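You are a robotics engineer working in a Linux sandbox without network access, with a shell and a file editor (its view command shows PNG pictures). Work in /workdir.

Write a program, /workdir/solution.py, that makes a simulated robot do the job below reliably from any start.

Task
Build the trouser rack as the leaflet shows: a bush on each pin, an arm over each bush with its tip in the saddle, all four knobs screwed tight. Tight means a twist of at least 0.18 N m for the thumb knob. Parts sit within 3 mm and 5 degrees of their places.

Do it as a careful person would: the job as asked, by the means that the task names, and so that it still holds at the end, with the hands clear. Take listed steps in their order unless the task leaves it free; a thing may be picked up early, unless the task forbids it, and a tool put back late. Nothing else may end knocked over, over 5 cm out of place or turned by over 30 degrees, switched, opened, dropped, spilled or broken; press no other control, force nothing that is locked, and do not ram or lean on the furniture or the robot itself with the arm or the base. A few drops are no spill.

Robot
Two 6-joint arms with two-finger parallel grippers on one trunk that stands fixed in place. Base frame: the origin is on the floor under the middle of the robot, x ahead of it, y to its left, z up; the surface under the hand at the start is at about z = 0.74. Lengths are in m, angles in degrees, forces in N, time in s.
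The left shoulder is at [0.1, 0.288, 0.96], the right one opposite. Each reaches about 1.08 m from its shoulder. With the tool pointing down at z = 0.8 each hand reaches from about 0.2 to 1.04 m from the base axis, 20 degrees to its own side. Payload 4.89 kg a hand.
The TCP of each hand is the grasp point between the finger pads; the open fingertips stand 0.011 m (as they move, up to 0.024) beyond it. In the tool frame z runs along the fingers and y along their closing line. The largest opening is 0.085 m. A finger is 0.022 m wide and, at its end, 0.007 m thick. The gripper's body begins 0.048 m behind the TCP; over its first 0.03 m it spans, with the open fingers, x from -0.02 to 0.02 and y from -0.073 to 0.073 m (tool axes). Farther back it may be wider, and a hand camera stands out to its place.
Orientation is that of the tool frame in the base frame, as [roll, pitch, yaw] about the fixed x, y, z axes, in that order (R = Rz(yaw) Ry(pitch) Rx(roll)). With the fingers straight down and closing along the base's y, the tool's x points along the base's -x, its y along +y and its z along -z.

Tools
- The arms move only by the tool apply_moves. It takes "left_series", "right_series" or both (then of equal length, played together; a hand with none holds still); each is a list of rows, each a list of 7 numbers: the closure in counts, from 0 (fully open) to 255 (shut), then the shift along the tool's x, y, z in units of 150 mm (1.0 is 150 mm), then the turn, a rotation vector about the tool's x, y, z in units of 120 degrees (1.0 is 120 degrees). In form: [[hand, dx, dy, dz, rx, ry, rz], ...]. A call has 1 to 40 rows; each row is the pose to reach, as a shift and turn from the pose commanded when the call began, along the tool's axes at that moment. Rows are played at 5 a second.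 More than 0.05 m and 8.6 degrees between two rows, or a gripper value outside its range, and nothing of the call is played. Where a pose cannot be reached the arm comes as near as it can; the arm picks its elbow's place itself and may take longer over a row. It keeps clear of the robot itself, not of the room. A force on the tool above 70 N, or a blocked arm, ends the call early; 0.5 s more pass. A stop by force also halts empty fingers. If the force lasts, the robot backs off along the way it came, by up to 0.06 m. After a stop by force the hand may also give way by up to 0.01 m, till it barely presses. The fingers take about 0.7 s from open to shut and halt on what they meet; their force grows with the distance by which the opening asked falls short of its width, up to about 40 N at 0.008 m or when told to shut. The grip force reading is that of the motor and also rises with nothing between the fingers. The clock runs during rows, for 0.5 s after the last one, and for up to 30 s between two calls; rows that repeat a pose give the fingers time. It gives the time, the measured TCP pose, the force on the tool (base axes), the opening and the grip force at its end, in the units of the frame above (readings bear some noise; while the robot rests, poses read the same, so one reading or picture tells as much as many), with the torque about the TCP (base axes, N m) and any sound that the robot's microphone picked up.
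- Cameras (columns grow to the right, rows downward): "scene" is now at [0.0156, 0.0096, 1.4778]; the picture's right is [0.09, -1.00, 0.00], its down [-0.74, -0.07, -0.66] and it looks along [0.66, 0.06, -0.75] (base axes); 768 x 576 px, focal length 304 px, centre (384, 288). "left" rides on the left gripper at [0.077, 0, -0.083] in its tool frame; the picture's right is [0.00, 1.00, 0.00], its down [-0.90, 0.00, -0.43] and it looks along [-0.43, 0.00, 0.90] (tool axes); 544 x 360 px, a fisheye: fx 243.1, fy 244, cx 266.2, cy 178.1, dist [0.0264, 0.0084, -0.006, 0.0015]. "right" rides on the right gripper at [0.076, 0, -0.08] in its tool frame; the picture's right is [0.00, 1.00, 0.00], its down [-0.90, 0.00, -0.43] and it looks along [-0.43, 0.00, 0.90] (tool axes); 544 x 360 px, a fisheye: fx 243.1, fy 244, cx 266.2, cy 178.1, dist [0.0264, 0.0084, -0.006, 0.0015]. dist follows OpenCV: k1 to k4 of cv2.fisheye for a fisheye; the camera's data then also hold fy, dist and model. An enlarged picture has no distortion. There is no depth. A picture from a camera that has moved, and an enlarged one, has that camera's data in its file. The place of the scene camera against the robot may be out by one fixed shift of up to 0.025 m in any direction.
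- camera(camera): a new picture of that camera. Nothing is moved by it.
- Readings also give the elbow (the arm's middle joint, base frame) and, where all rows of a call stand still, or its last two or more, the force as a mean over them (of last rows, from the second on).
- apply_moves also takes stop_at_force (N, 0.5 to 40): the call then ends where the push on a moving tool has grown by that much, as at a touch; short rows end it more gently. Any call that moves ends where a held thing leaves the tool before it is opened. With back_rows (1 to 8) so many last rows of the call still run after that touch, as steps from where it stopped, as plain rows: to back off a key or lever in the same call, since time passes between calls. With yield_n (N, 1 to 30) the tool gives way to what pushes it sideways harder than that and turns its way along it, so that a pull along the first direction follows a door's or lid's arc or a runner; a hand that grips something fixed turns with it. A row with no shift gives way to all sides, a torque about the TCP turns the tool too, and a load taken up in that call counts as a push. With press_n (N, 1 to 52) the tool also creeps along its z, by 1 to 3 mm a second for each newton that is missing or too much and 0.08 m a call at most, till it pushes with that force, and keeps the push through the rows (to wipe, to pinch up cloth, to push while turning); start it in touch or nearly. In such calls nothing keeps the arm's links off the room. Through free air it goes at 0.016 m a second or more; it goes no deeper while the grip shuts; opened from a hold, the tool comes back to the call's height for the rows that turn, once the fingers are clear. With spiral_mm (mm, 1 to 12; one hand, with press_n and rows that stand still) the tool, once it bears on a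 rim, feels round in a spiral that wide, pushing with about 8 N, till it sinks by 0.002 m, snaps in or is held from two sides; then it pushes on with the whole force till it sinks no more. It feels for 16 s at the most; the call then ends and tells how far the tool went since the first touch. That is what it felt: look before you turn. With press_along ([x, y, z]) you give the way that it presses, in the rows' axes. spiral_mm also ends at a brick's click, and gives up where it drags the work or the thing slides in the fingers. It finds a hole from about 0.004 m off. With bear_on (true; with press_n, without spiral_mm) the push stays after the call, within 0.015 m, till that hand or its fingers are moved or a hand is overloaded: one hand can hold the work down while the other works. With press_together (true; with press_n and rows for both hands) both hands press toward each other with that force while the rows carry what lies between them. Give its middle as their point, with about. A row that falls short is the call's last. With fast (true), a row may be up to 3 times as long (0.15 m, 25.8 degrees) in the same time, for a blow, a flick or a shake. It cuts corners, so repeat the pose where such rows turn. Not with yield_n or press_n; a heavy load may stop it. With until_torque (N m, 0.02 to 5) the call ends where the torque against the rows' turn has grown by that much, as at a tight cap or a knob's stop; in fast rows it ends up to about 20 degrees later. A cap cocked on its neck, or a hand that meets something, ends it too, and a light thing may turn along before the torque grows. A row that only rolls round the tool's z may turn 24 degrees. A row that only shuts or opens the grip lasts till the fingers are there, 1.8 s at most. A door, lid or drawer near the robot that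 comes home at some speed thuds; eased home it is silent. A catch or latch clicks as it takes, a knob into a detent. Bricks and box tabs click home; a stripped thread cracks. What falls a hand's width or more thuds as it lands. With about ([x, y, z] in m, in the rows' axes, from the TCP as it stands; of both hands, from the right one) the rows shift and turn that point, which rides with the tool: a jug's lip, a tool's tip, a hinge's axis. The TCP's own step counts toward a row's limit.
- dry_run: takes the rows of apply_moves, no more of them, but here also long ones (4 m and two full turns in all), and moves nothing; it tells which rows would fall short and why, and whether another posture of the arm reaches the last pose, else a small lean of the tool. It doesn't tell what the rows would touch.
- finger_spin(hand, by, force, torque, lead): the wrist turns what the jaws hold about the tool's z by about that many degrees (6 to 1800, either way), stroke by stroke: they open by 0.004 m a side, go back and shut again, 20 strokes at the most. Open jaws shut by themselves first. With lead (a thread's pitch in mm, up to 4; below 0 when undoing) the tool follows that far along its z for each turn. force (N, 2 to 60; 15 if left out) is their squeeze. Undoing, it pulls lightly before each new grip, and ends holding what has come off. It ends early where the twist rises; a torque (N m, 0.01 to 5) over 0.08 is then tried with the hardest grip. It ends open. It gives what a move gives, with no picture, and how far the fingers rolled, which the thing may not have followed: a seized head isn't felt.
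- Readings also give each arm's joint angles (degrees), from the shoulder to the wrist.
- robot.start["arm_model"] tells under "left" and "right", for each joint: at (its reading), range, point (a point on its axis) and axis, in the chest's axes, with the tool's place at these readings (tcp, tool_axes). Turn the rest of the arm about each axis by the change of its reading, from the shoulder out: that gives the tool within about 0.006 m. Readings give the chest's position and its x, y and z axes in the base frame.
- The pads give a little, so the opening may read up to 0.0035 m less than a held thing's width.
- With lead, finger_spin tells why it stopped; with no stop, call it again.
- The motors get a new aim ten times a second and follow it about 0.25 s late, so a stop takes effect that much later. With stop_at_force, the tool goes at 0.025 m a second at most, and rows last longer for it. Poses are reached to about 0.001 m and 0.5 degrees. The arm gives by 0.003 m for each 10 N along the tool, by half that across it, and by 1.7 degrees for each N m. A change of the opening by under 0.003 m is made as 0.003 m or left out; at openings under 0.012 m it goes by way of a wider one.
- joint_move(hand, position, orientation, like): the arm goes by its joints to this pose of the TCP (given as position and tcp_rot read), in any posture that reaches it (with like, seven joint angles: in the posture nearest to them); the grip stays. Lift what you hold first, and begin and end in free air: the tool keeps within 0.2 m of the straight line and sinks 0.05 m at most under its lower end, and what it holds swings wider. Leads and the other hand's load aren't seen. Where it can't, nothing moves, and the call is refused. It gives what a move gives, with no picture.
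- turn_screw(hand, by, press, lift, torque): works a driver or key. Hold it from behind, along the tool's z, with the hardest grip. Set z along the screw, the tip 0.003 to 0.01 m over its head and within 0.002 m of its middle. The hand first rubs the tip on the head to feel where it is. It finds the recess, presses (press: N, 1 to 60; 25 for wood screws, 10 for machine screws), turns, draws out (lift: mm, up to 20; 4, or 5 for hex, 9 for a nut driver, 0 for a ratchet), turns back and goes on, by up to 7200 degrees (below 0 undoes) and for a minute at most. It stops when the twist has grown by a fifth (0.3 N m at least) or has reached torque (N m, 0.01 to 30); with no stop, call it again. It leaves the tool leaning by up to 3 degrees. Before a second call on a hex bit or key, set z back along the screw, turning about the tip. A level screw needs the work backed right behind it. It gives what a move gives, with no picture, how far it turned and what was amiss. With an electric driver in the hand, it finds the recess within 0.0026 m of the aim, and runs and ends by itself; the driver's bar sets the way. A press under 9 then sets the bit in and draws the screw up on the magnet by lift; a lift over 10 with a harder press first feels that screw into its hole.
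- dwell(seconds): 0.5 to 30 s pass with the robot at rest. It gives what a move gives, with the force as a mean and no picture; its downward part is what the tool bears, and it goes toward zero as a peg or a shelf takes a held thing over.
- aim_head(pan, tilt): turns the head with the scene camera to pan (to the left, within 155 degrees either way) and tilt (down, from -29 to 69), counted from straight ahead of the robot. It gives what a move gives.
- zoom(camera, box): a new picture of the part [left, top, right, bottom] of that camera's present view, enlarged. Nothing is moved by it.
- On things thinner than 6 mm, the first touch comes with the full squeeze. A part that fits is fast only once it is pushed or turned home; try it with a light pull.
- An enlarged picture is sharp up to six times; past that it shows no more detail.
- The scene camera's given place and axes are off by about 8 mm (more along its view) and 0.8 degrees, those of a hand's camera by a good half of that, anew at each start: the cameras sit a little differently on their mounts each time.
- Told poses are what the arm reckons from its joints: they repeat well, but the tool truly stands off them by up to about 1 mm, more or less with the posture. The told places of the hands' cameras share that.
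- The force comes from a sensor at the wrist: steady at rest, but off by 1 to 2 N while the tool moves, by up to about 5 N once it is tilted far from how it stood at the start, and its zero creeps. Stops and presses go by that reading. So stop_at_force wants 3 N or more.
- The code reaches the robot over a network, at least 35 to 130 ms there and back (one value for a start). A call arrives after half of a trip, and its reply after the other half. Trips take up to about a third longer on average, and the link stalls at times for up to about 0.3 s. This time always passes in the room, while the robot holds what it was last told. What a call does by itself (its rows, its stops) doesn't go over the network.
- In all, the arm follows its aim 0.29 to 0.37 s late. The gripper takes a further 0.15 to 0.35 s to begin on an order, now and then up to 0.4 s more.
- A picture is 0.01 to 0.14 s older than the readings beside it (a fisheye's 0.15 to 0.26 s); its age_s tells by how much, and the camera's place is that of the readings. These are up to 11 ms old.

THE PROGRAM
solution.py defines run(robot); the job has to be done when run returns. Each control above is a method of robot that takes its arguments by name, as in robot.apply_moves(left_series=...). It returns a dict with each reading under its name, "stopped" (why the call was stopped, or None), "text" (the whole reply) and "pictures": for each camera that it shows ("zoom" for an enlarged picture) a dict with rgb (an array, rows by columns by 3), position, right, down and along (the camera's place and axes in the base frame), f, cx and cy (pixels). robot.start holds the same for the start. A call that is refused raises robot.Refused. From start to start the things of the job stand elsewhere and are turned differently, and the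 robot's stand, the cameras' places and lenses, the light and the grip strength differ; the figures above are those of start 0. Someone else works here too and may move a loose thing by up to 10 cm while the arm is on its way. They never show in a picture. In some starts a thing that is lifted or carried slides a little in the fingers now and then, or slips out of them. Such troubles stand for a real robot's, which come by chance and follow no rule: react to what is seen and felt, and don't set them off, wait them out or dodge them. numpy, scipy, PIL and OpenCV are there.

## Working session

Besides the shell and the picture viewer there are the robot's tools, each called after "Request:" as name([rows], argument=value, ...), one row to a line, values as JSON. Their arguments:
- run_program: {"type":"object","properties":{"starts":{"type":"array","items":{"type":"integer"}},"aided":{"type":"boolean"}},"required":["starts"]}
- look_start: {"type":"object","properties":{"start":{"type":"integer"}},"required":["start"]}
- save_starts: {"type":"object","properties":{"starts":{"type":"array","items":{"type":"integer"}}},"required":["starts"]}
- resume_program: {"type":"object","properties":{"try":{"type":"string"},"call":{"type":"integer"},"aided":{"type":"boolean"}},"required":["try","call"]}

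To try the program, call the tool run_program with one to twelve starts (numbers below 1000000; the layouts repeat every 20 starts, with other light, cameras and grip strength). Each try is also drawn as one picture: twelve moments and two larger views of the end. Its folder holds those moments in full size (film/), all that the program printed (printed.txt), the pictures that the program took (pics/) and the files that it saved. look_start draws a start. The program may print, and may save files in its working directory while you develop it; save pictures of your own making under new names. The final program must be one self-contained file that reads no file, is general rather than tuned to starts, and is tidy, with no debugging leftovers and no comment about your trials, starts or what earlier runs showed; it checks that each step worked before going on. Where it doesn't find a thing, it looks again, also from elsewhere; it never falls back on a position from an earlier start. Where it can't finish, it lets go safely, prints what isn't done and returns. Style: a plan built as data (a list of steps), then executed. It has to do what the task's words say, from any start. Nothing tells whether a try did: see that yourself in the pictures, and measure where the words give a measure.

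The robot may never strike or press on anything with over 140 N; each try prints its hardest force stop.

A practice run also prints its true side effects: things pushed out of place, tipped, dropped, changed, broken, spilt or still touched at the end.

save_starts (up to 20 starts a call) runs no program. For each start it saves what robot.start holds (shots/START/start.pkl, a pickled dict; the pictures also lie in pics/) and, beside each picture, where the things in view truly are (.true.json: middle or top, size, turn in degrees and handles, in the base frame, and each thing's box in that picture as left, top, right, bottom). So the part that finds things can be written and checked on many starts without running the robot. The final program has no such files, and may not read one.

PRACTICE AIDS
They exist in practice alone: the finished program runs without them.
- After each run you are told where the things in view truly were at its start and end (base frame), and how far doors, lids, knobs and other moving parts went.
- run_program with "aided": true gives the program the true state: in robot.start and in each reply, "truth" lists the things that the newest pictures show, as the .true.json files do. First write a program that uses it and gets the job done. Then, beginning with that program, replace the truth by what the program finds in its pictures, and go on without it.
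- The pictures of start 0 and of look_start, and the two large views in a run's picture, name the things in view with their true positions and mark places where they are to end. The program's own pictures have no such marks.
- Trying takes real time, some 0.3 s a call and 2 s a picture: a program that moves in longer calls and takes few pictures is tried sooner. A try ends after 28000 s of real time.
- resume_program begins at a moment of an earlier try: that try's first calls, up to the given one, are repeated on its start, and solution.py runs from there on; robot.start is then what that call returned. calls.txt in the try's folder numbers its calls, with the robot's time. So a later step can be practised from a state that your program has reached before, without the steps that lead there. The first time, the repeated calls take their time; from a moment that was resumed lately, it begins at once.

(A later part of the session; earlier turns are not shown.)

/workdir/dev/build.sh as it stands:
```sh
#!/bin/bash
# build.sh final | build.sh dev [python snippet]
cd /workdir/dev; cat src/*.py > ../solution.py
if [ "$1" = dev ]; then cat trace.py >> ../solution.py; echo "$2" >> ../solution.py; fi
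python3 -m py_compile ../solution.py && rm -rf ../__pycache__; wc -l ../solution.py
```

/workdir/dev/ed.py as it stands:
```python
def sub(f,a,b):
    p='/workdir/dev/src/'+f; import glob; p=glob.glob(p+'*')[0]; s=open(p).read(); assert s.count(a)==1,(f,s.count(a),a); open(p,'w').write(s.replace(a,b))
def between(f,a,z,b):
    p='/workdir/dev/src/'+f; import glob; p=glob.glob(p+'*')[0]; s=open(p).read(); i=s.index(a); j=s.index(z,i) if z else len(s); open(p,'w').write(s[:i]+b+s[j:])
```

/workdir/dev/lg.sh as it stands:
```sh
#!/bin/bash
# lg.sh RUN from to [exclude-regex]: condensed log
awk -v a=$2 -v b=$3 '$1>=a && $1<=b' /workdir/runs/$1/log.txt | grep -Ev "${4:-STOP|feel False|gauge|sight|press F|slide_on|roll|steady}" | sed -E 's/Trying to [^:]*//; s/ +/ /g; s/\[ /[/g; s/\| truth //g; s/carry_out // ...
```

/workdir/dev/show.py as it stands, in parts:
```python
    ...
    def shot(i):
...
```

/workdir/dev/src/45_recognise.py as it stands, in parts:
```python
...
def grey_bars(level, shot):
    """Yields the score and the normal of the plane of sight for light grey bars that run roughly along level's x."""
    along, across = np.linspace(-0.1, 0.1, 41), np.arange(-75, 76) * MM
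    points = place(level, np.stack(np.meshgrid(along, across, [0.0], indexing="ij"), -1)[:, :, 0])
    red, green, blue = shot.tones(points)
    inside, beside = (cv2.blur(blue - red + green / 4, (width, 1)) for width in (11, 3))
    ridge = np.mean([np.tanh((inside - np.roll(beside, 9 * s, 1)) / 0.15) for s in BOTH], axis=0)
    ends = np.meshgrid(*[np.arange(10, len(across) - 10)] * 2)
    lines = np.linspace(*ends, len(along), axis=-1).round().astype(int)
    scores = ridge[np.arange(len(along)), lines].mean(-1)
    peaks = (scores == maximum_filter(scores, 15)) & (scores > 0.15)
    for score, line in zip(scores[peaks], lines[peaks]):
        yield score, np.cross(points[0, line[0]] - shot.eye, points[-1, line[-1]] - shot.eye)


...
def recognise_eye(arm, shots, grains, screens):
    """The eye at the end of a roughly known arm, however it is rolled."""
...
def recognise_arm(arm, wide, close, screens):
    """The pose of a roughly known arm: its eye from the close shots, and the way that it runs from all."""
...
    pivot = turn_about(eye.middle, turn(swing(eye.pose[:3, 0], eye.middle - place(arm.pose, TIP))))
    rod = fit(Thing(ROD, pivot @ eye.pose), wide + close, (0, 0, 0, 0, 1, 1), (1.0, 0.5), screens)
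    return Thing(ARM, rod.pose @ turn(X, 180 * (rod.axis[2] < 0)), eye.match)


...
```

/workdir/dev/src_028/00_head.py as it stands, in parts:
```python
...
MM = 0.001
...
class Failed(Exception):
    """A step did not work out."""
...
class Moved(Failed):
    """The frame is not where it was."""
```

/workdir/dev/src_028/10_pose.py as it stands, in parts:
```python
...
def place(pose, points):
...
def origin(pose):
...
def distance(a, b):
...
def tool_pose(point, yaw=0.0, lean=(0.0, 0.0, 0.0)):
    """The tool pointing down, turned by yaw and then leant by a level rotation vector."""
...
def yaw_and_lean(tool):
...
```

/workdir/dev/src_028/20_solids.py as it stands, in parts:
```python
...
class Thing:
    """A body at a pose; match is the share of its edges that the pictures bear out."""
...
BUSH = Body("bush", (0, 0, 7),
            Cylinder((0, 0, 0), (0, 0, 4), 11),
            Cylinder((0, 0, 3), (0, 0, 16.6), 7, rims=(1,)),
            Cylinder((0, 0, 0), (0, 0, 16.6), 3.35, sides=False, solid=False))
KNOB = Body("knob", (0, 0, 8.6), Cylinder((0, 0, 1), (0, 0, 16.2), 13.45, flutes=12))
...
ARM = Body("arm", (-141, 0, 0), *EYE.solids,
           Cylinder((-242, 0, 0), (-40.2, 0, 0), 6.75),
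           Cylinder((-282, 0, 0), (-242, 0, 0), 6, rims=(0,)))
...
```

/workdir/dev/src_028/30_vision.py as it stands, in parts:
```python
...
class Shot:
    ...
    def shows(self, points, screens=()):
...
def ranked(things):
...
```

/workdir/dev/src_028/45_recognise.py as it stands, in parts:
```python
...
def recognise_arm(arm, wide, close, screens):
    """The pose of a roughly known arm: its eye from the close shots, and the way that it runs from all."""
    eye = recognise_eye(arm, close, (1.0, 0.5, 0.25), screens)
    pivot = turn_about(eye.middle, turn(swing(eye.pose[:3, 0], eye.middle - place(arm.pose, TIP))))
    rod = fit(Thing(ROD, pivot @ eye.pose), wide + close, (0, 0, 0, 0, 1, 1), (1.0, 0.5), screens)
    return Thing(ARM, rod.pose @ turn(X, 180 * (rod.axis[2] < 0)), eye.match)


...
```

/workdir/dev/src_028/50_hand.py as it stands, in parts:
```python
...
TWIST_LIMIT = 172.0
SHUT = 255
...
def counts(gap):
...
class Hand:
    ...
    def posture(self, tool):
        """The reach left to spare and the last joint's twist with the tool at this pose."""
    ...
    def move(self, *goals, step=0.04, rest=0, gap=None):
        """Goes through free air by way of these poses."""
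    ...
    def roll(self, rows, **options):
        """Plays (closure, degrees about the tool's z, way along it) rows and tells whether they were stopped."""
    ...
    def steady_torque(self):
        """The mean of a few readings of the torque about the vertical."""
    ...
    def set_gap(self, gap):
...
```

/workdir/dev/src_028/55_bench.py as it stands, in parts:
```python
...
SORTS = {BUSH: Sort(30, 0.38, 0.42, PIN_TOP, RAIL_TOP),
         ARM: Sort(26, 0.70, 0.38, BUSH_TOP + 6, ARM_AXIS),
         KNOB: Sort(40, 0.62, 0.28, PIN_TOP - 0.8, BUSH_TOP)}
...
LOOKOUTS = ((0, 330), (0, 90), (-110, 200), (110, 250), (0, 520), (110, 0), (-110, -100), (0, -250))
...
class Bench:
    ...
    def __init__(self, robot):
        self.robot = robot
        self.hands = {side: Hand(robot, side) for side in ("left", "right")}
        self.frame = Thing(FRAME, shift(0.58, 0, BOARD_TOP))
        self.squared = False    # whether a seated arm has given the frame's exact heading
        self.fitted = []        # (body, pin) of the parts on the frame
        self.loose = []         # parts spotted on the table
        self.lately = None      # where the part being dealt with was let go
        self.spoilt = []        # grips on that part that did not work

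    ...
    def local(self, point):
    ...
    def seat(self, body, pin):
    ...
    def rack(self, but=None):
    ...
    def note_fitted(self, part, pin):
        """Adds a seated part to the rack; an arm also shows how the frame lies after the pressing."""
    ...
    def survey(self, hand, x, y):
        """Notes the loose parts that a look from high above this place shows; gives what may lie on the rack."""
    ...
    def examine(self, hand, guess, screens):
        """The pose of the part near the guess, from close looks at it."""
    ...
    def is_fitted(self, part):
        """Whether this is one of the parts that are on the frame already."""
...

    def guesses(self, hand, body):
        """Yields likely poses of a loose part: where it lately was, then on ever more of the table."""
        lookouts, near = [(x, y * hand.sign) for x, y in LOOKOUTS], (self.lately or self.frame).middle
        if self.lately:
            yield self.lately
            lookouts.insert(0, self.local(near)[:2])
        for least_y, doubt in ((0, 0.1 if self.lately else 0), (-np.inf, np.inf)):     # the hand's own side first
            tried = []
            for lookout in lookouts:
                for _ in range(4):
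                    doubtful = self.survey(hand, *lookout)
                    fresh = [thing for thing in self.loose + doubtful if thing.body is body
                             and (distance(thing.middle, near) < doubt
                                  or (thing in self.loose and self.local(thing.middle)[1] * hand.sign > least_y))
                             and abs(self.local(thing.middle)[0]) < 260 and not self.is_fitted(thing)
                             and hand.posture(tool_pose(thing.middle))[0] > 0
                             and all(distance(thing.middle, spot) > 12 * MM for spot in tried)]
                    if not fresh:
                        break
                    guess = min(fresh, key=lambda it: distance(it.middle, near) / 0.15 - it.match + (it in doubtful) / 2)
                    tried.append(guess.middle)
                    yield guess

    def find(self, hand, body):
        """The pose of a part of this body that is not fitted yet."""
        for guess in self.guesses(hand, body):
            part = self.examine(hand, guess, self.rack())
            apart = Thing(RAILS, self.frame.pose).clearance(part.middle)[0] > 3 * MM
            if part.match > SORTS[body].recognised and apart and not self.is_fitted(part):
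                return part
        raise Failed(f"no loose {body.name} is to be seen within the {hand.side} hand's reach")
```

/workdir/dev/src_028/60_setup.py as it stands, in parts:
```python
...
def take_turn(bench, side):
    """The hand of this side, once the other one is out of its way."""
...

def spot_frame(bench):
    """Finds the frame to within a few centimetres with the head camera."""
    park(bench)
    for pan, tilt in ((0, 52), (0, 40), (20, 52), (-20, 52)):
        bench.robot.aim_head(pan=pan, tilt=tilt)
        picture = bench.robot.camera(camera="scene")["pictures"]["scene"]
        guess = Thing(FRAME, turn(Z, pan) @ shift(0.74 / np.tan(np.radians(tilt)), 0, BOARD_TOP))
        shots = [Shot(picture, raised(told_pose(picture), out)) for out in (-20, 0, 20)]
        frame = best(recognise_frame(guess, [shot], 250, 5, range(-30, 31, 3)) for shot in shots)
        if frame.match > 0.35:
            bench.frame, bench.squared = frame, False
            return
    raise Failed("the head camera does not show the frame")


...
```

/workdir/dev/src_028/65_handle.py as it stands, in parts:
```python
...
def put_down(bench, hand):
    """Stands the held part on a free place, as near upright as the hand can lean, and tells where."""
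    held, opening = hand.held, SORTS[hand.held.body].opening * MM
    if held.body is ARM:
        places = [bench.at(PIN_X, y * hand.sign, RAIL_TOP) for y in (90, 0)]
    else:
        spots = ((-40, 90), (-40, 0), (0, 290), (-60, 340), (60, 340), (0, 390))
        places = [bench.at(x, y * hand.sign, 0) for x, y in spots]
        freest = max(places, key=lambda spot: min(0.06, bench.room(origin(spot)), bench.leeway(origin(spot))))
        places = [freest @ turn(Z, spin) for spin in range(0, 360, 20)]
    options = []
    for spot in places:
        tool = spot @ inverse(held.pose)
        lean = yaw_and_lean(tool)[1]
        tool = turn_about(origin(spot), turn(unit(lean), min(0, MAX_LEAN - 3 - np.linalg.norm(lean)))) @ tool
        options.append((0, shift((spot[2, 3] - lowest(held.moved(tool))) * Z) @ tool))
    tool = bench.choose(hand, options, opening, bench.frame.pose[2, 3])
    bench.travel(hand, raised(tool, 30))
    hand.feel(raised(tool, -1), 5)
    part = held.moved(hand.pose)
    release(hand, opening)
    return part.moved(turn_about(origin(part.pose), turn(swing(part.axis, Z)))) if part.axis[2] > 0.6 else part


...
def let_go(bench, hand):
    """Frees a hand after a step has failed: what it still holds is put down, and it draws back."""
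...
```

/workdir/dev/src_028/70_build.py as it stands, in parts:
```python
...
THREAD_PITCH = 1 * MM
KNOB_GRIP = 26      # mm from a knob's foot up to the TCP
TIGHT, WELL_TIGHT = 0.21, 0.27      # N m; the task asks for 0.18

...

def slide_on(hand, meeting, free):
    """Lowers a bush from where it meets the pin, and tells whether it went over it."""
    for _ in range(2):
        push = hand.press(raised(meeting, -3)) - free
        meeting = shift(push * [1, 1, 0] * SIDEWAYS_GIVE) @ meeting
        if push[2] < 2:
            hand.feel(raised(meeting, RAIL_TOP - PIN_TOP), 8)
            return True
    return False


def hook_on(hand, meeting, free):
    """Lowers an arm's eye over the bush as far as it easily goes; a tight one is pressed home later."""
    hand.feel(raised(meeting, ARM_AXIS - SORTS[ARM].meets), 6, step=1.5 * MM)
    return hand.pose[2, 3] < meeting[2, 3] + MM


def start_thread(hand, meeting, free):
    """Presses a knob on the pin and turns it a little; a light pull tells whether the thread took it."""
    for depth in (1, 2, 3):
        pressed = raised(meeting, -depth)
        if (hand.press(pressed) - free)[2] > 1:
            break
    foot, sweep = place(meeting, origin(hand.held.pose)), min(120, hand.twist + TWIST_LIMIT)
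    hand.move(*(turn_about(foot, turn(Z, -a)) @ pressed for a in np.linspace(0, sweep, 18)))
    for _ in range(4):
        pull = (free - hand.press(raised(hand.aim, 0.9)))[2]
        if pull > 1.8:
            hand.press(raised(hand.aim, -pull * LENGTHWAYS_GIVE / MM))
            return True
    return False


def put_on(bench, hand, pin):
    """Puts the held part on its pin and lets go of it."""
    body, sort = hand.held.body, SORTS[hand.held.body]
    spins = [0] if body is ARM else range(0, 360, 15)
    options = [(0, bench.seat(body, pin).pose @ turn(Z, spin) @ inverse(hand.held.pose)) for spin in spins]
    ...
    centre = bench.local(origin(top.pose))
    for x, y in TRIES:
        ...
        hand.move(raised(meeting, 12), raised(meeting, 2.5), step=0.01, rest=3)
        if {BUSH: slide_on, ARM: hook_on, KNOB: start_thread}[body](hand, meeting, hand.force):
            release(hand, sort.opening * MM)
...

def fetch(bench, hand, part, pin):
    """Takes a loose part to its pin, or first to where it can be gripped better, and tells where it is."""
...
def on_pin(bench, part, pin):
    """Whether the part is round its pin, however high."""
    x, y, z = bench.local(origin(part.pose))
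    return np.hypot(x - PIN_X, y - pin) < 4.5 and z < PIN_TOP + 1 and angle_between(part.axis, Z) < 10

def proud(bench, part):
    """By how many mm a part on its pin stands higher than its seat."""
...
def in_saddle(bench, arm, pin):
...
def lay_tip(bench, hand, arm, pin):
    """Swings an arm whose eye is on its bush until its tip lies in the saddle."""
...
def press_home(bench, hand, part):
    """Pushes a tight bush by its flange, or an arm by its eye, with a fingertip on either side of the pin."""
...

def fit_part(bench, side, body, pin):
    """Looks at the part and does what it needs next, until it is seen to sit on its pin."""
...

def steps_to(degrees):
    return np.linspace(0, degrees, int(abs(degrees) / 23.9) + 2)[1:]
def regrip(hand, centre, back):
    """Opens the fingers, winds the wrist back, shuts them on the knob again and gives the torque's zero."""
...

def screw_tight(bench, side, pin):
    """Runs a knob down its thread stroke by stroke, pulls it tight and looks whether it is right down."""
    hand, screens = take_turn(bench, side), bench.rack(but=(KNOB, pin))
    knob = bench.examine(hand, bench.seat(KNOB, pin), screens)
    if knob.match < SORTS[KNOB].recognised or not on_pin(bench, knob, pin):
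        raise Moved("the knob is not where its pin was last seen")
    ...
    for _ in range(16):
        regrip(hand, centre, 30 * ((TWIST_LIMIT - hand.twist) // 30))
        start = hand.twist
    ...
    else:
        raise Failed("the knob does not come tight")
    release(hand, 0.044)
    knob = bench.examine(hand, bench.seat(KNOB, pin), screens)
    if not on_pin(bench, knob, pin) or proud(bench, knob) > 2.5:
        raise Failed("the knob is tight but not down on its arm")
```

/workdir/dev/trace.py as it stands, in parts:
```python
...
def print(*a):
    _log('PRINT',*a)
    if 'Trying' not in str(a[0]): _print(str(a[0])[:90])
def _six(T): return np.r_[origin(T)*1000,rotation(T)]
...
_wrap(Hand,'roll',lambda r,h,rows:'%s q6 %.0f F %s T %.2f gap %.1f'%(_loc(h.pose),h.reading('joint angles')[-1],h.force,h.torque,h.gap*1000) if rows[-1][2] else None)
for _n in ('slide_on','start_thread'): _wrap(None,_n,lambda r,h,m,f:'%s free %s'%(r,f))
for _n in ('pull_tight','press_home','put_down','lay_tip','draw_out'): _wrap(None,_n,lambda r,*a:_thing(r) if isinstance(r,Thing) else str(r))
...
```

View /tmp/m.png

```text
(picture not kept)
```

```bash
cd /workdir/dev; python3 - <<'E'
from ed import *
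sub('45','''    eye = recognise_eye(arm, close, (1.0, 0.5, 0.25), screens)''','''    close = [shot for shot in close if shot.shows(place(arm.pose, np.zeros((1, 3))))[0]]
    eye = recognise_eye(arm, close if len(close) > 1 else wide, (1.0, 0.5, 0.25), screens)''')
E
for s in 120 122 123 124 125 126 130 131; do echo "--- $s"; grep -E "PRINT|put_down|draw_out|lay_tip|pull_tight|=====.*(arm|knob)|left the tool|leav" ../runs/028_start$s/log.txt | sed -E 's/Trying to [^:]*//; s/ +/ /g; s/carry_out ===== (put the|screw the) /=/; s/ on the//; s/ real.*//; s/PRINT : //; s/LET FALL call [0-9]+ at/FALL/; s/ tilt.*//; s/\.[0-9]?( |\])/\1/g; s/ pin True//' | cut -c1-70| tr '\n' ';'; echo; done
```

```text
--- 120
 374 STOP call 203 stopped in row 6 (left hand): the held thing left t; 374 the left hand did not get to its place (stopped in row 6 (left ha; 473 lay_tip None; 484 =arm inner left; 539 =arm outer left; 629 =arm inner right; 712 =arm outer right; 747 FALL [ 85 180 110]; 795 put_down knob [ -0 289 0 ]; 858 =knob inner left; 972 pull_tight 0.27749999999999997; 984 =inner left knob tight True;1016 FALL [139 177 110];1062 put_down knob [ -0 290 -1];1119 =knob outer left;1154 FALL [ 41 -191 110];1226 =knob inner right;1262 FALL [ 114 -149 110];1380 =knob outer right;1388 PRINT The rack is built: four bushes, four arms, four knobs screw;
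--- 122
 55 STOP call 26 stopped in row 6 (left hand): the held thing left the; 55 the left hand did not get to its place (stopped in row 6 (left han; 129 FALL [ -9 180 110]; 220 FALL [ 3 -193 109]; 403 STOP call 237 stopped in row 6 (left hand): the held thing left t; 403 the left hand did not get to its place (stopped in row 6 (left ha; 484 =arm inner left; 513 FALL [ 78 306 109]; 546 put_down arm [132 0 36]; 617 =arm outer left; 647 STOP call 402 stopped in row 8 (right hand): the held thing left ; 650 FALL [ 77 -191 110]; 694 put_down arm [131 -90 42]; 727 put_down arm [132 -90 43]; 804 =arm inner right; 833 FALL [ 77 -355 110]; 911 =arm outer right; 916 PRINT The rack is built: four bushes, four arms, four knobs screw;
--- 123
 54 STOP call 26 stopped in row 5 (left hand): the held thing left the; 54 the left hand did not get to its place (stopped in row 5 (left han; 331 FALL [ 77 45 111 ]; 385 =arm inner left; 414 FALL [ 78 258 109]; 463 =arm outer left; 495 FALL [ 78 -191 109]; 519 draw_out arm [ 139 -255 4]; 566 =arm inner right; 596 FALL [ 77 -281 110]; 635 put_down arm [132 -89 35]; 679 =arm outer right; 684 PRINT The rack is built: four bushes, four arms, four knobs screw;
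--- 124
 440 =arm inner left; 475 put_down arm [133 90 36]; 546 =arm outer left; 629 =arm inner right; 721 lay_tip None; 731 =arm outer right; 764 FALL [104 200 109]; 808 put_down knob [ -0 290 4]; 865 =knob inner left; 983 pull_tight 0.21999999999999995; 994 =inner left knob tight True;1024 FALL [124 158 110 ];1071 put_down knob [ -0 290 20];1100 put_down knob [ 0 289 5];1156 =knob outer left;1192 FALL [ 126 -142 110];1275 =knob inner right;1303 STOP call 768 stopped in row 14 (right hand): the held thing left;1306 FALL [ 76 -240 110 ];1379 =knob outer right;1386 PRINT The rack is built: four bushes, four arms, four knobs screw;
--- 125
 106 the fingers missed the bush; 149 FALL [120 156 109]; 193 put_down bush [-39 89 9]; 223 put_down bush [-39 90 7 ]; 449 STOP call 251 stopped in row 6 (left hand): the held thing left t; 449 the left hand did not get to its place (stopped in row 6 (left ha; 532 =arm inner left; 645 =arm outer left; 729 =arm inner right; 814 =arm outer right; 849 FALL [120 136 109]; 954 =knob inner left;1081 pull_tight 0.29500000000000004;1094 =inner left knob tight True;1259 FALL [124 155 110];1422 =knob outer left;1458 FALL [ 104 -216 109];1531 =knob inner right;1561 FALL [ 80 -290 109];1636 =knob outer right;1643 PRINT The rack is built: four bushes, four arms, four knobs screw;
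--- 126
 346 FALL [ 83 182 109]; 372 draw_out arm [146 252 7]; 451 =arm inner left; 482 FALL [ 77 282 109]; 560 =arm outer left; 594 FALL [ 77 -118 110]; 620 draw_out arm [ 134 -144 34]; 697 =arm inner right; 780 =arm outer right; 785 PRINT The rack is built: four bushes, four arms, four knobs screw;
--- 130
 379 =arm inner left; 460 =arm outer left; 543 =arm inner right; 622 =arm outer right; 649 the fingers missed the knob; 688 FALL [ 72 306 110]; 764 =knob inner left; 884 pull_tight 0.27499999999999997; 897 =inner left knob tight True; 927 FALL [ 63 197 110];1003 =knob outer left;1040 FALL [124 -67 109];1096 put_down knob [ -59 -340 19];1127 put_down knob [ -60 -339 18];1157 put_down knob [ -60 -340 4];1214 =knob inner right;1245 FALL [ 67 -201 109];1322 =knob outer right;1330 PRINT The rack is built: four bushes, four arms, four knobs screw;
--- 131
 60 FALL [ 67 119 110]; 379 FALL [ 76 192 109]; 406 draw_out arm [136 244 7 ]; 486 =arm inner left; 535 FALL [ 71 147 109]; 558 STOP call 324 stopped in row 5 (left hand): the held thing left t; 558 the left hand did not get to its place (stopped in row 5 (left ha; 589 put_down arm [132 89 36]; 634 =arm outer left; 715 =arm inner right; 746 FALL [ 77 -159 109]; 844 lay_tip None; 855 =arm outer right; 859 PRINT The rack is built: four bushes, four arms, four knobs screw;
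```

```bash
cd /workdir/dev; for s in 120 124 125 130; do echo "--- $s"; grep -E "roll|steady|pull_tight|torque" ../runs/028_start$s/log.txt | tail -9 | sed -E 's/ +/ /g' | cut -c1-150; grep -B1 "tight True" ../runs/028_start$s/log.txt | head -1 | sed -E 's/ +/ /g'; done; ls ../runs/028_start124; grep -i -E "knob|twist|tight" ../runs/028_start124/printed.txt | head -5
```

```text
--- 120
 918.0 roll [131.8 44.2 73.8] q6 -155 F [ 0.4 -0.9 -0.1] T 0.06 gap 27.2
 928.7 roll [132.2 44.4 72.6] q6 -155 F [ 1.2 -0.4 -0.6] T 0.05 gap 27.2
 941.0 roll [131.7 44.5 72.3] q6 -155 F [ 0.5 -0.6 -0.1] T 0.08 gap 27.2
 953.3 STOP call 529 stopped in row 13 (left hand): the torque grew by the amount asked; the commanded pose is now the measured one
 953.3 roll [131.7 44.2 71.4] q6 -130 F [-0.4 -0.9 -0.6] T -0.48 gap 27.2
 962.9 steady_torque 0.205 gap 26.8
 967.5 steady_torque 0.233 gap 27.2
 972.0 steady_torque 0.267 gap 27.2
 972.0 pull_tight 0.27749999999999997
 984.5 examine #59 knob [131.9 44.4 45.2] tilt 0.6 hd 6.5 m 0.57 | truth d[-0.3 0.3 0.7] t0
--- 124
 951.8 STOP call 558 stopped in row 11 (left hand): the torque grew by the amount asked; the commanded pose is now the measured one
 951.8 roll [131.3 45.5 72.3] q6 -80 F [ 0. -0.7 1.1] T -0.08 gap 26.7
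 961.6 steady_torque 0.097 gap 26.7
 965.9 steady_torque 0.210 gap 27.3
 970.2 steady_torque 0.190 gap 27.3
 974.5 steady_torque 0.193 gap 27.3
 978.8 steady_torque 0.260 gap 27.3
 983.1 steady_torque 0.218 gap 27.3
 983.1 pull_tight 0.21999999999999995
 994.5 examine #62 knob [131.7 45.1 46.7] tilt 0.4 hd -7.1 m 0.62 | truth d[ 0.9 -0.2 0.6] t0
--- 125
1044.0 roll [131.6 44.9 72.7] q6 -107 F [-0.2 -0.2 2.4] T -0.20 gap 27.2
1053.7 steady_torque 0.160 gap 27.2
1059.3 steady_torque 0.195 gap 26.8
1063.7 steady_torque 0.230 gap 27.2
1068.2 steady_torque 0.247 gap 27.2
1072.6 steady_torque 0.223 gap 27.2
1077.0 steady_torque 0.282 gap 27.2
1081.4 steady_torque 0.325 gap 27.2
1081.4 pull_tight 0.29500000000000004
1094.2 examine #66 knob [131.5 44.8 46.3] tilt 0.2 hd 1.7 m 0.64 | truth d[-0.8 -0.6 1.2] t0
--- 130
 852.8 STOP call 489 stopped in row 13 (left hand): the torque grew by the amount asked; the commanded pose is now the measured one
 852.8 roll [131.8 45.1 73. ] q6 -99 F [2.4 0.2 1. ] T -0.14 gap 27.2
 862.7 steady_torque 0.188 gap 27.2
 867.1 steady_torque 0.163 gap 27.2
 871.5 steady_torque 0.200 gap 27.2
 875.9 steady_torque 0.195 gap 27.2
 880.3 steady_torque 0.262 gap 27.2
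 884.7 steady_torque 0.285 gap 27.2
 884.7 pull_tight 0.27499999999999997
 897.2 examine #56 knob [131.8 45.4 46.7] tilt 0.1 hd 4.5 m 0.62 | truth d[0.4 0.2 1.6] t0
calls.txt
film
film.png
log.txt
pics
printed.txt
solution.py
state.pkl
trace.pkl
The rack is built: four bushes, four arms, four knobs screwed tight.
```

```bash
cd /workdir/dev; python3 - <<'E'
from ed import *
between('70','def fit_part','def steps_to','''def seat_part(bench, hand, body, pin):
    """Looks at the part and does what it needs next, until it is seen to sit on its pin."""
    sort, presses = SORTS[body], 0
    for _ in range(10):
        part = bench.lately = bench.find(hand, body)
        perched = proud(bench, part) > sort.meets - sort.seat - 1.5
        if not on_pin(bench, part, pin) or (perched and presses):
            bench.lately, presses = fetch(bench, hand, part, pin), 0
        elif body is not KNOB and proud(bench, part) > (1.0, 1.5, 2.2)[min(presses, 2)]:
            press_home(bench, hand, part)
            presses += 1
        elif body is ARM and not in_saddle(bench, part, pin):
            lay_tip(bench, hand, part, pin)
            bench.lately = bench.seat(body, pin)
        else:
            bench.note_fitted(part, pin)
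            return
    raise Failed(f"the {body.name} does not come to sit on its pin")


def make_sure(bench, hand, body, pin):
    """If a pin has not looked as it should, sees to the part that was fitted to it last."""
    if bench.in_doubt and body:
        lately, bench.lately = bench.lately, bench.seat(body, pin)
        bench.fitted = [part for part in bench.fitted if part != (body, pin)]
        seat_part(bench, hand, body, pin)
        bench.lately = lately
    bench.in_doubt = False


def fit_part(bench, side, body, pin):
    hand = take_turn(bench, side)
    if hand.held:
        bench.lately = let_go(bench, hand)
    make_sure(bench, hand, {BUSH: None, ARM: BUSH, KNOB: ARM}[body], pin)
    seat_part(bench, hand, body, pin)


''')
between('70','def steps_to','def screw_tight','''def steps_to(degrees, step):
    return np.linspace(0, degrees, int(abs(degrees) / step) + 2)[1:]


def wind_back(hand, centre, degrees):
    """Opens the fingers and turns them back round the knob."""
    apart = counts(0.044)
    hand.roll([(apart, 0, 0)] + [(apart, -a, 0) for a in steps_to(degrees, 23.9)])
    hand.move(tool_pose(centre, yaw_and_lean(hand.aim)[0]))


def grip_knob(hand):
    hand.set_gap(0)
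    if abs(hand.gap - 0.027) > 3 * MM:
        raise Failed("the fingers did not shut on the knob")


def pull_tight(hand):
    """Grips the knob, turns it on by small steps and gives the highest twist that it bore."""
    zero, twists = hand.steady_torque(), [0.0]
    grip_knob(hand)
    while max(twists) < WELL_TIGHT and len(twists) < 18 and hand.twist > -TWIST_LIMIT:
        hand.roll([(SHUT, 4, 0)] * 2)
        twists.append((hand.steady_torque() if hand.torque - zero > TIGHT else hand.torque) - zero)
    return max(twists)


''')
between('70','    hand, screens = take_turn','    knob = bench.examine(hand, bench.seat(KNOB, pin), screens)\n    if knob.match','''    hand, screens = take_turn(bench, side), bench.rack(but=(KNOB, pin))
    make_sure(bench, hand, KNOB, pin)
''')
between('70','        regrip(hand, centre, 30','    else:\n        raise Failed("the knob does not come','''        wind_back(hand, centre, 30 * ((TWIST_LIMIT - hand.twist) // 30))     # by whole flutes
        grip_knob(hand)
        start = hand.twist
        stroke = steps_to(30 * ((TWIST_LIMIT + start) // 30), 14)
        stopped = hand.roll([(SHUT, a, a / 360 * THREAD_PITCH) for a in stroke], until_torque=0.12)
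        centre[2] = max(bottom, centre[2] - (start - hand.twist) / 360 * THREAD_PITCH)
        if stopped:
            wind_back(hand, centre, 90 * (hand.twist < 0))
            twist = pull_tight(hand)
            if twist > TIGHT:
                break
''')
sub('70','''        raise Failed("the knob is tight but not down on its arm")
''','''        raise Failed("the knob is tight but not down on its arm")
    print(f"A knob is down and bears {twist:.2f} N m.")
''')
sub('70','TIGHT, WELL_TIGHT = 0.21, 0.27','TIGHT, WELL_TIGHT = 0.22, 0.28')
sub('55',"        self.fitted = []   ","        self.in_doubt = False   # whether a pin has not looked as it should\n        self.fitted = []   ")
sub('80',"            spot_frame(bench)\n","            bench.in_doubt = True\n            spot_frame(bench)\n")
sub('65',"for y in (90, 0)]","for y in (90, 0, -90)]")
sub('00','"""The frame is not where it was."""','"""The frame, or a part fitted to it, is not where it was."""')
E
./lg.sh 028_start125 1094 1425 | grep -v survey | cut -c1-125 | head -40
```

```text
1094.2 examine #66 knob [131.5 44.8 46.3] tilt 0.2 hd 1.7 m 0.64 d[-0.8 -0.6 1.2] t0
1094.2 ===== screw the inner left knob tight True real 1500 call 618
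1109.6 examine #67 knob [236.1 203.9 -0.7] tilt 98.3 hd 31.9 m 0.12 d[117. 14.3 -38.6] t0
1153.7 examine #68 knob [129.9 104.9 16.2] tilt 83.2 hd 165.3 m 0.10 d[-11.1 59.3 -36.5] t0
1168.5 examine #69 knob [236.3 204.3 -1.2] tilt 98.1 hd -96.2 m 0.14 d[117.3 14.8 -39.1] t0
1186.2 examine #70 knob [131.5 44.7 46.4] tilt 0.2 hd 1.7 m 0.63 d[-0.7 -0.7 1.3] t0
1200.7 examine #71 knob [129.5 6.5 15.7] tilt 82.9 hd 177.2 m 0.11 d[-11.1 -38.9 -36.9] t0
1215.1 examine #72 knob [129.4 69.6 16.9] tilt 83.8 hd 128.9 m 0.09 d[-11.4 23.4 -35.9] t0
1229.2 examine #73 knob [117.5 116.5 16.6] tilt 77.9 hd -43.3 m 0.06 d[-6.5 71.2 -35.3] t0
1243.9 examine #74 knob [111.5 194.1 30. ] tilt 0.3 hd 165.3 m 0.61 d[-0.2 -0.3 1.9] t0
1243.9 choose [111.4 194.2 56.2] yaw -15 lean [-0. -0.] room 5.0 lee 47 floor 3.4
1259.5 PRINT : LET FALL call 709 at [124.8 155.1 110.4]
1270.4 examine #76 knob [132.5 152.4 18. ] tilt 84.6 hd -84.2 m 0.06 d[29.5 -42.7 -17.8] t0
1283.7 examine #77 knob [97.2 155.7 21.7] tilt 85.9 hd 79.2 m 0.10 d[-5.8 -38.5 -14.3] t0
1297.3 examine #78 knob [98.1 102.3 20. ] tilt 85.6 hd -72.0 m 0.08 d[-25.7 56.9 -33. ] t0
1311.0 examine #79 knob [116.8 69.6 16.9] tilt 92.0 hd 82.1 m 0.08 d[-24.1 24.2 -37.1] t0
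1328.6 examine #80 knob [129.9 97.5 15. ] tilt 90.6 hd -74.4 m 0.11 d[-11. 52.2 -38.7] t0
1343.2 examine #81 knob [236.7 204.3 -1.1] tilt 98.8 hd -75.5 m 0.14 d[117.6 14.6 -39.1] t0
1361.2 examine #82 knob [131.1 170.2 15.2] tilt 85.6 hd 108.0 m 0.08 d[10.9 -24. -20.9] t0
1375.5 examine #83 knob [111. 194.1 29.7] tilt 0.3 hd 16.5 m 0.61 d[-0.7 -0.3 1.6] t0
1375.5 choose [111. 194.2 55.9] yaw -14 lean [-0. -0.] room 4.7 lee 48 floor 3.4
1386.6 choose [131.4 134.4 72.7] yaw -13 lean [1. -2.] room 8.8 lee 30 floor 49.8
1406.8 start_thread True free [0.6 -0.2 0.9]
1422.4 examine #87 knob [131.9 134.7 52.2] tilt 0.2 hd 17.4 m 0.66 d[-0.5 -0.2 1. ] t0
1422.4 ===== put the knob on the outer left pin True real 1819 call 803
```

```bash
cd /workdir/dev; ./build.sh final; awk 'length>120{print FILENAME": "FNR": "$0}' src/*.py; python3 - <<'E'
import re,ast
s=open('/workdir/solution.py').read(); t=ast.parse(s)
names=set()
for n in ast.walk(t):
    if isinstance(n,(ast.FunctionDef,ast.ClassDef)): names.add(n.name)
    if isinstance(n,ast.Name) and isinstance(n.ctx,ast.Store): names.add(n.id)
    if isinstance(n,ast.Attribute) and isinstance(n.ctx,ast.Store): names.add(n.attr)
print([n for n in names if len(re.findall(r'\b'+n+r'\b',s))<2])
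for f in ast.walk(t):
    if isinstance(f,ast.FunctionDef):
        st={n.id for n in ast.walk(f) if isinstance(n,ast.Name) and isinstance(n.ctx,ast.Store)}|{a.arg for a in f.args.args}
        ld={n.id for n in ast.walk(f) if isinstance(n,ast.Name) and isinstance(n.ctx,ast.Load)}
        if st-ld-{'_','self'}: print(f.name,st-ld-{'_','self'})
E
```

```text
1577 ../solution.py
src/55_bench.py: 177:                     guess = min(fresh, key=lambda it: distance(it.middle, near) / 0.15 - it.match + (it in doubtful) / 2)
[]
hook_on {'free'}
press_home {'z'}
edges {'eye'}
edges {'eye'}
__init__ {'green'}
```

```bash
cd /workdir/dev; python3 - <<'E'
from ed import *
between('55','    def guesses','    def find(','''    def candidates(self, hand, body, lookout, choosy):
        """What a survey shows of such parts, the likeliest first; if choosy, only the plain or near ones."""
        doubtful, near, found = self.survey(hand, *lookout), (self.lately or self.frame).middle, []
        for thing in self.loose + doubtful:
            (x, y, _), away = self.local(thing.middle), distance(thing.middle, near)
            likely = (thing in self.loose and y * hand.sign > 0 and x < 215) or (self.lately and away < 0.1)
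            in_reach = abs(x) < 300 and hand.posture(tool_pose(thing.middle))[0] > 0
            if thing.body is body and in_reach and (likely or not choosy) and not self.is_fitted(thing):
                found.append(Thing(body, thing.pose, thing.match - away / 0.15 - 0.5 * (thing in doubtful)))
        return ranked(found)

    def guesses(self, hand, body):
        """Yields likely poses of a loose part: where it lately was, then on ever more of the table."""
        lookouts = [(x, y * hand.sign) for x, y in LOOKOUTS]
        if self.lately:
            yield self.lately
            lookouts.insert(0, self.local(self.lately.middle)[:2])
        for choosy in (True, False):
            tried = []
            for lookout in lookouts:
                for _ in range(4):
                    fresh = [guess for guess in self.candidates(hand, body, lookout, choosy)
                             if all(distance(guess.middle, spot) > 12 * MM for spot in tried)]
                    if not fresh:
                        break
                    tried.append(fresh[0].middle)
                    yield fresh[0]

''')
sub('70','    x, y, z = bench.local(origin(part.pose))\n    home','    x, y, _ = bench.local(origin(part.pose))\n    home')
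sub('40','red, green, blue = shot.tones','red, _, blue = shot.tones')
sub('70','''def slide_on(hand, meeting, free):
    """Lowers a bush from where it meets the pin, and tells whether it went over it."""
''','''def slide_on(hand, meeting):
    """Lowers a bush from where it meets the pin, and tells whether it went over it."""
    free = hand.force
''')
sub('70','def hook_on(hand, meeting, free)','def hook_on(hand, meeting)')
sub('70','''def start_thread(hand, meeting, free):
    """Presses a knob on the pin and turns it a little; a light pull tells whether the thread took it."""
''','''def start_thread(hand, meeting):
    """Presses a knob on the pin and turns it a little; a light pull tells whether the thread took it."""
    free = hand.force
''')
sub('70','(hand, meeting, hand.force)','(hand, meeting)')
s=open('trace.py').read().replace("lambda r,h,m,f:'%s free %s'%(r,f)","lambda r,h,m:str(r)").replace("if 'Trying' not in str(a[0])","if 'Trying' not in str(a[0]) and 'bears' not in str(a[0])"); open('trace.py','w').write(s)
E
./build.sh dev ""; rm -rf src_029; cp -r src src_029
```

```text
1676 ../solution.py
```

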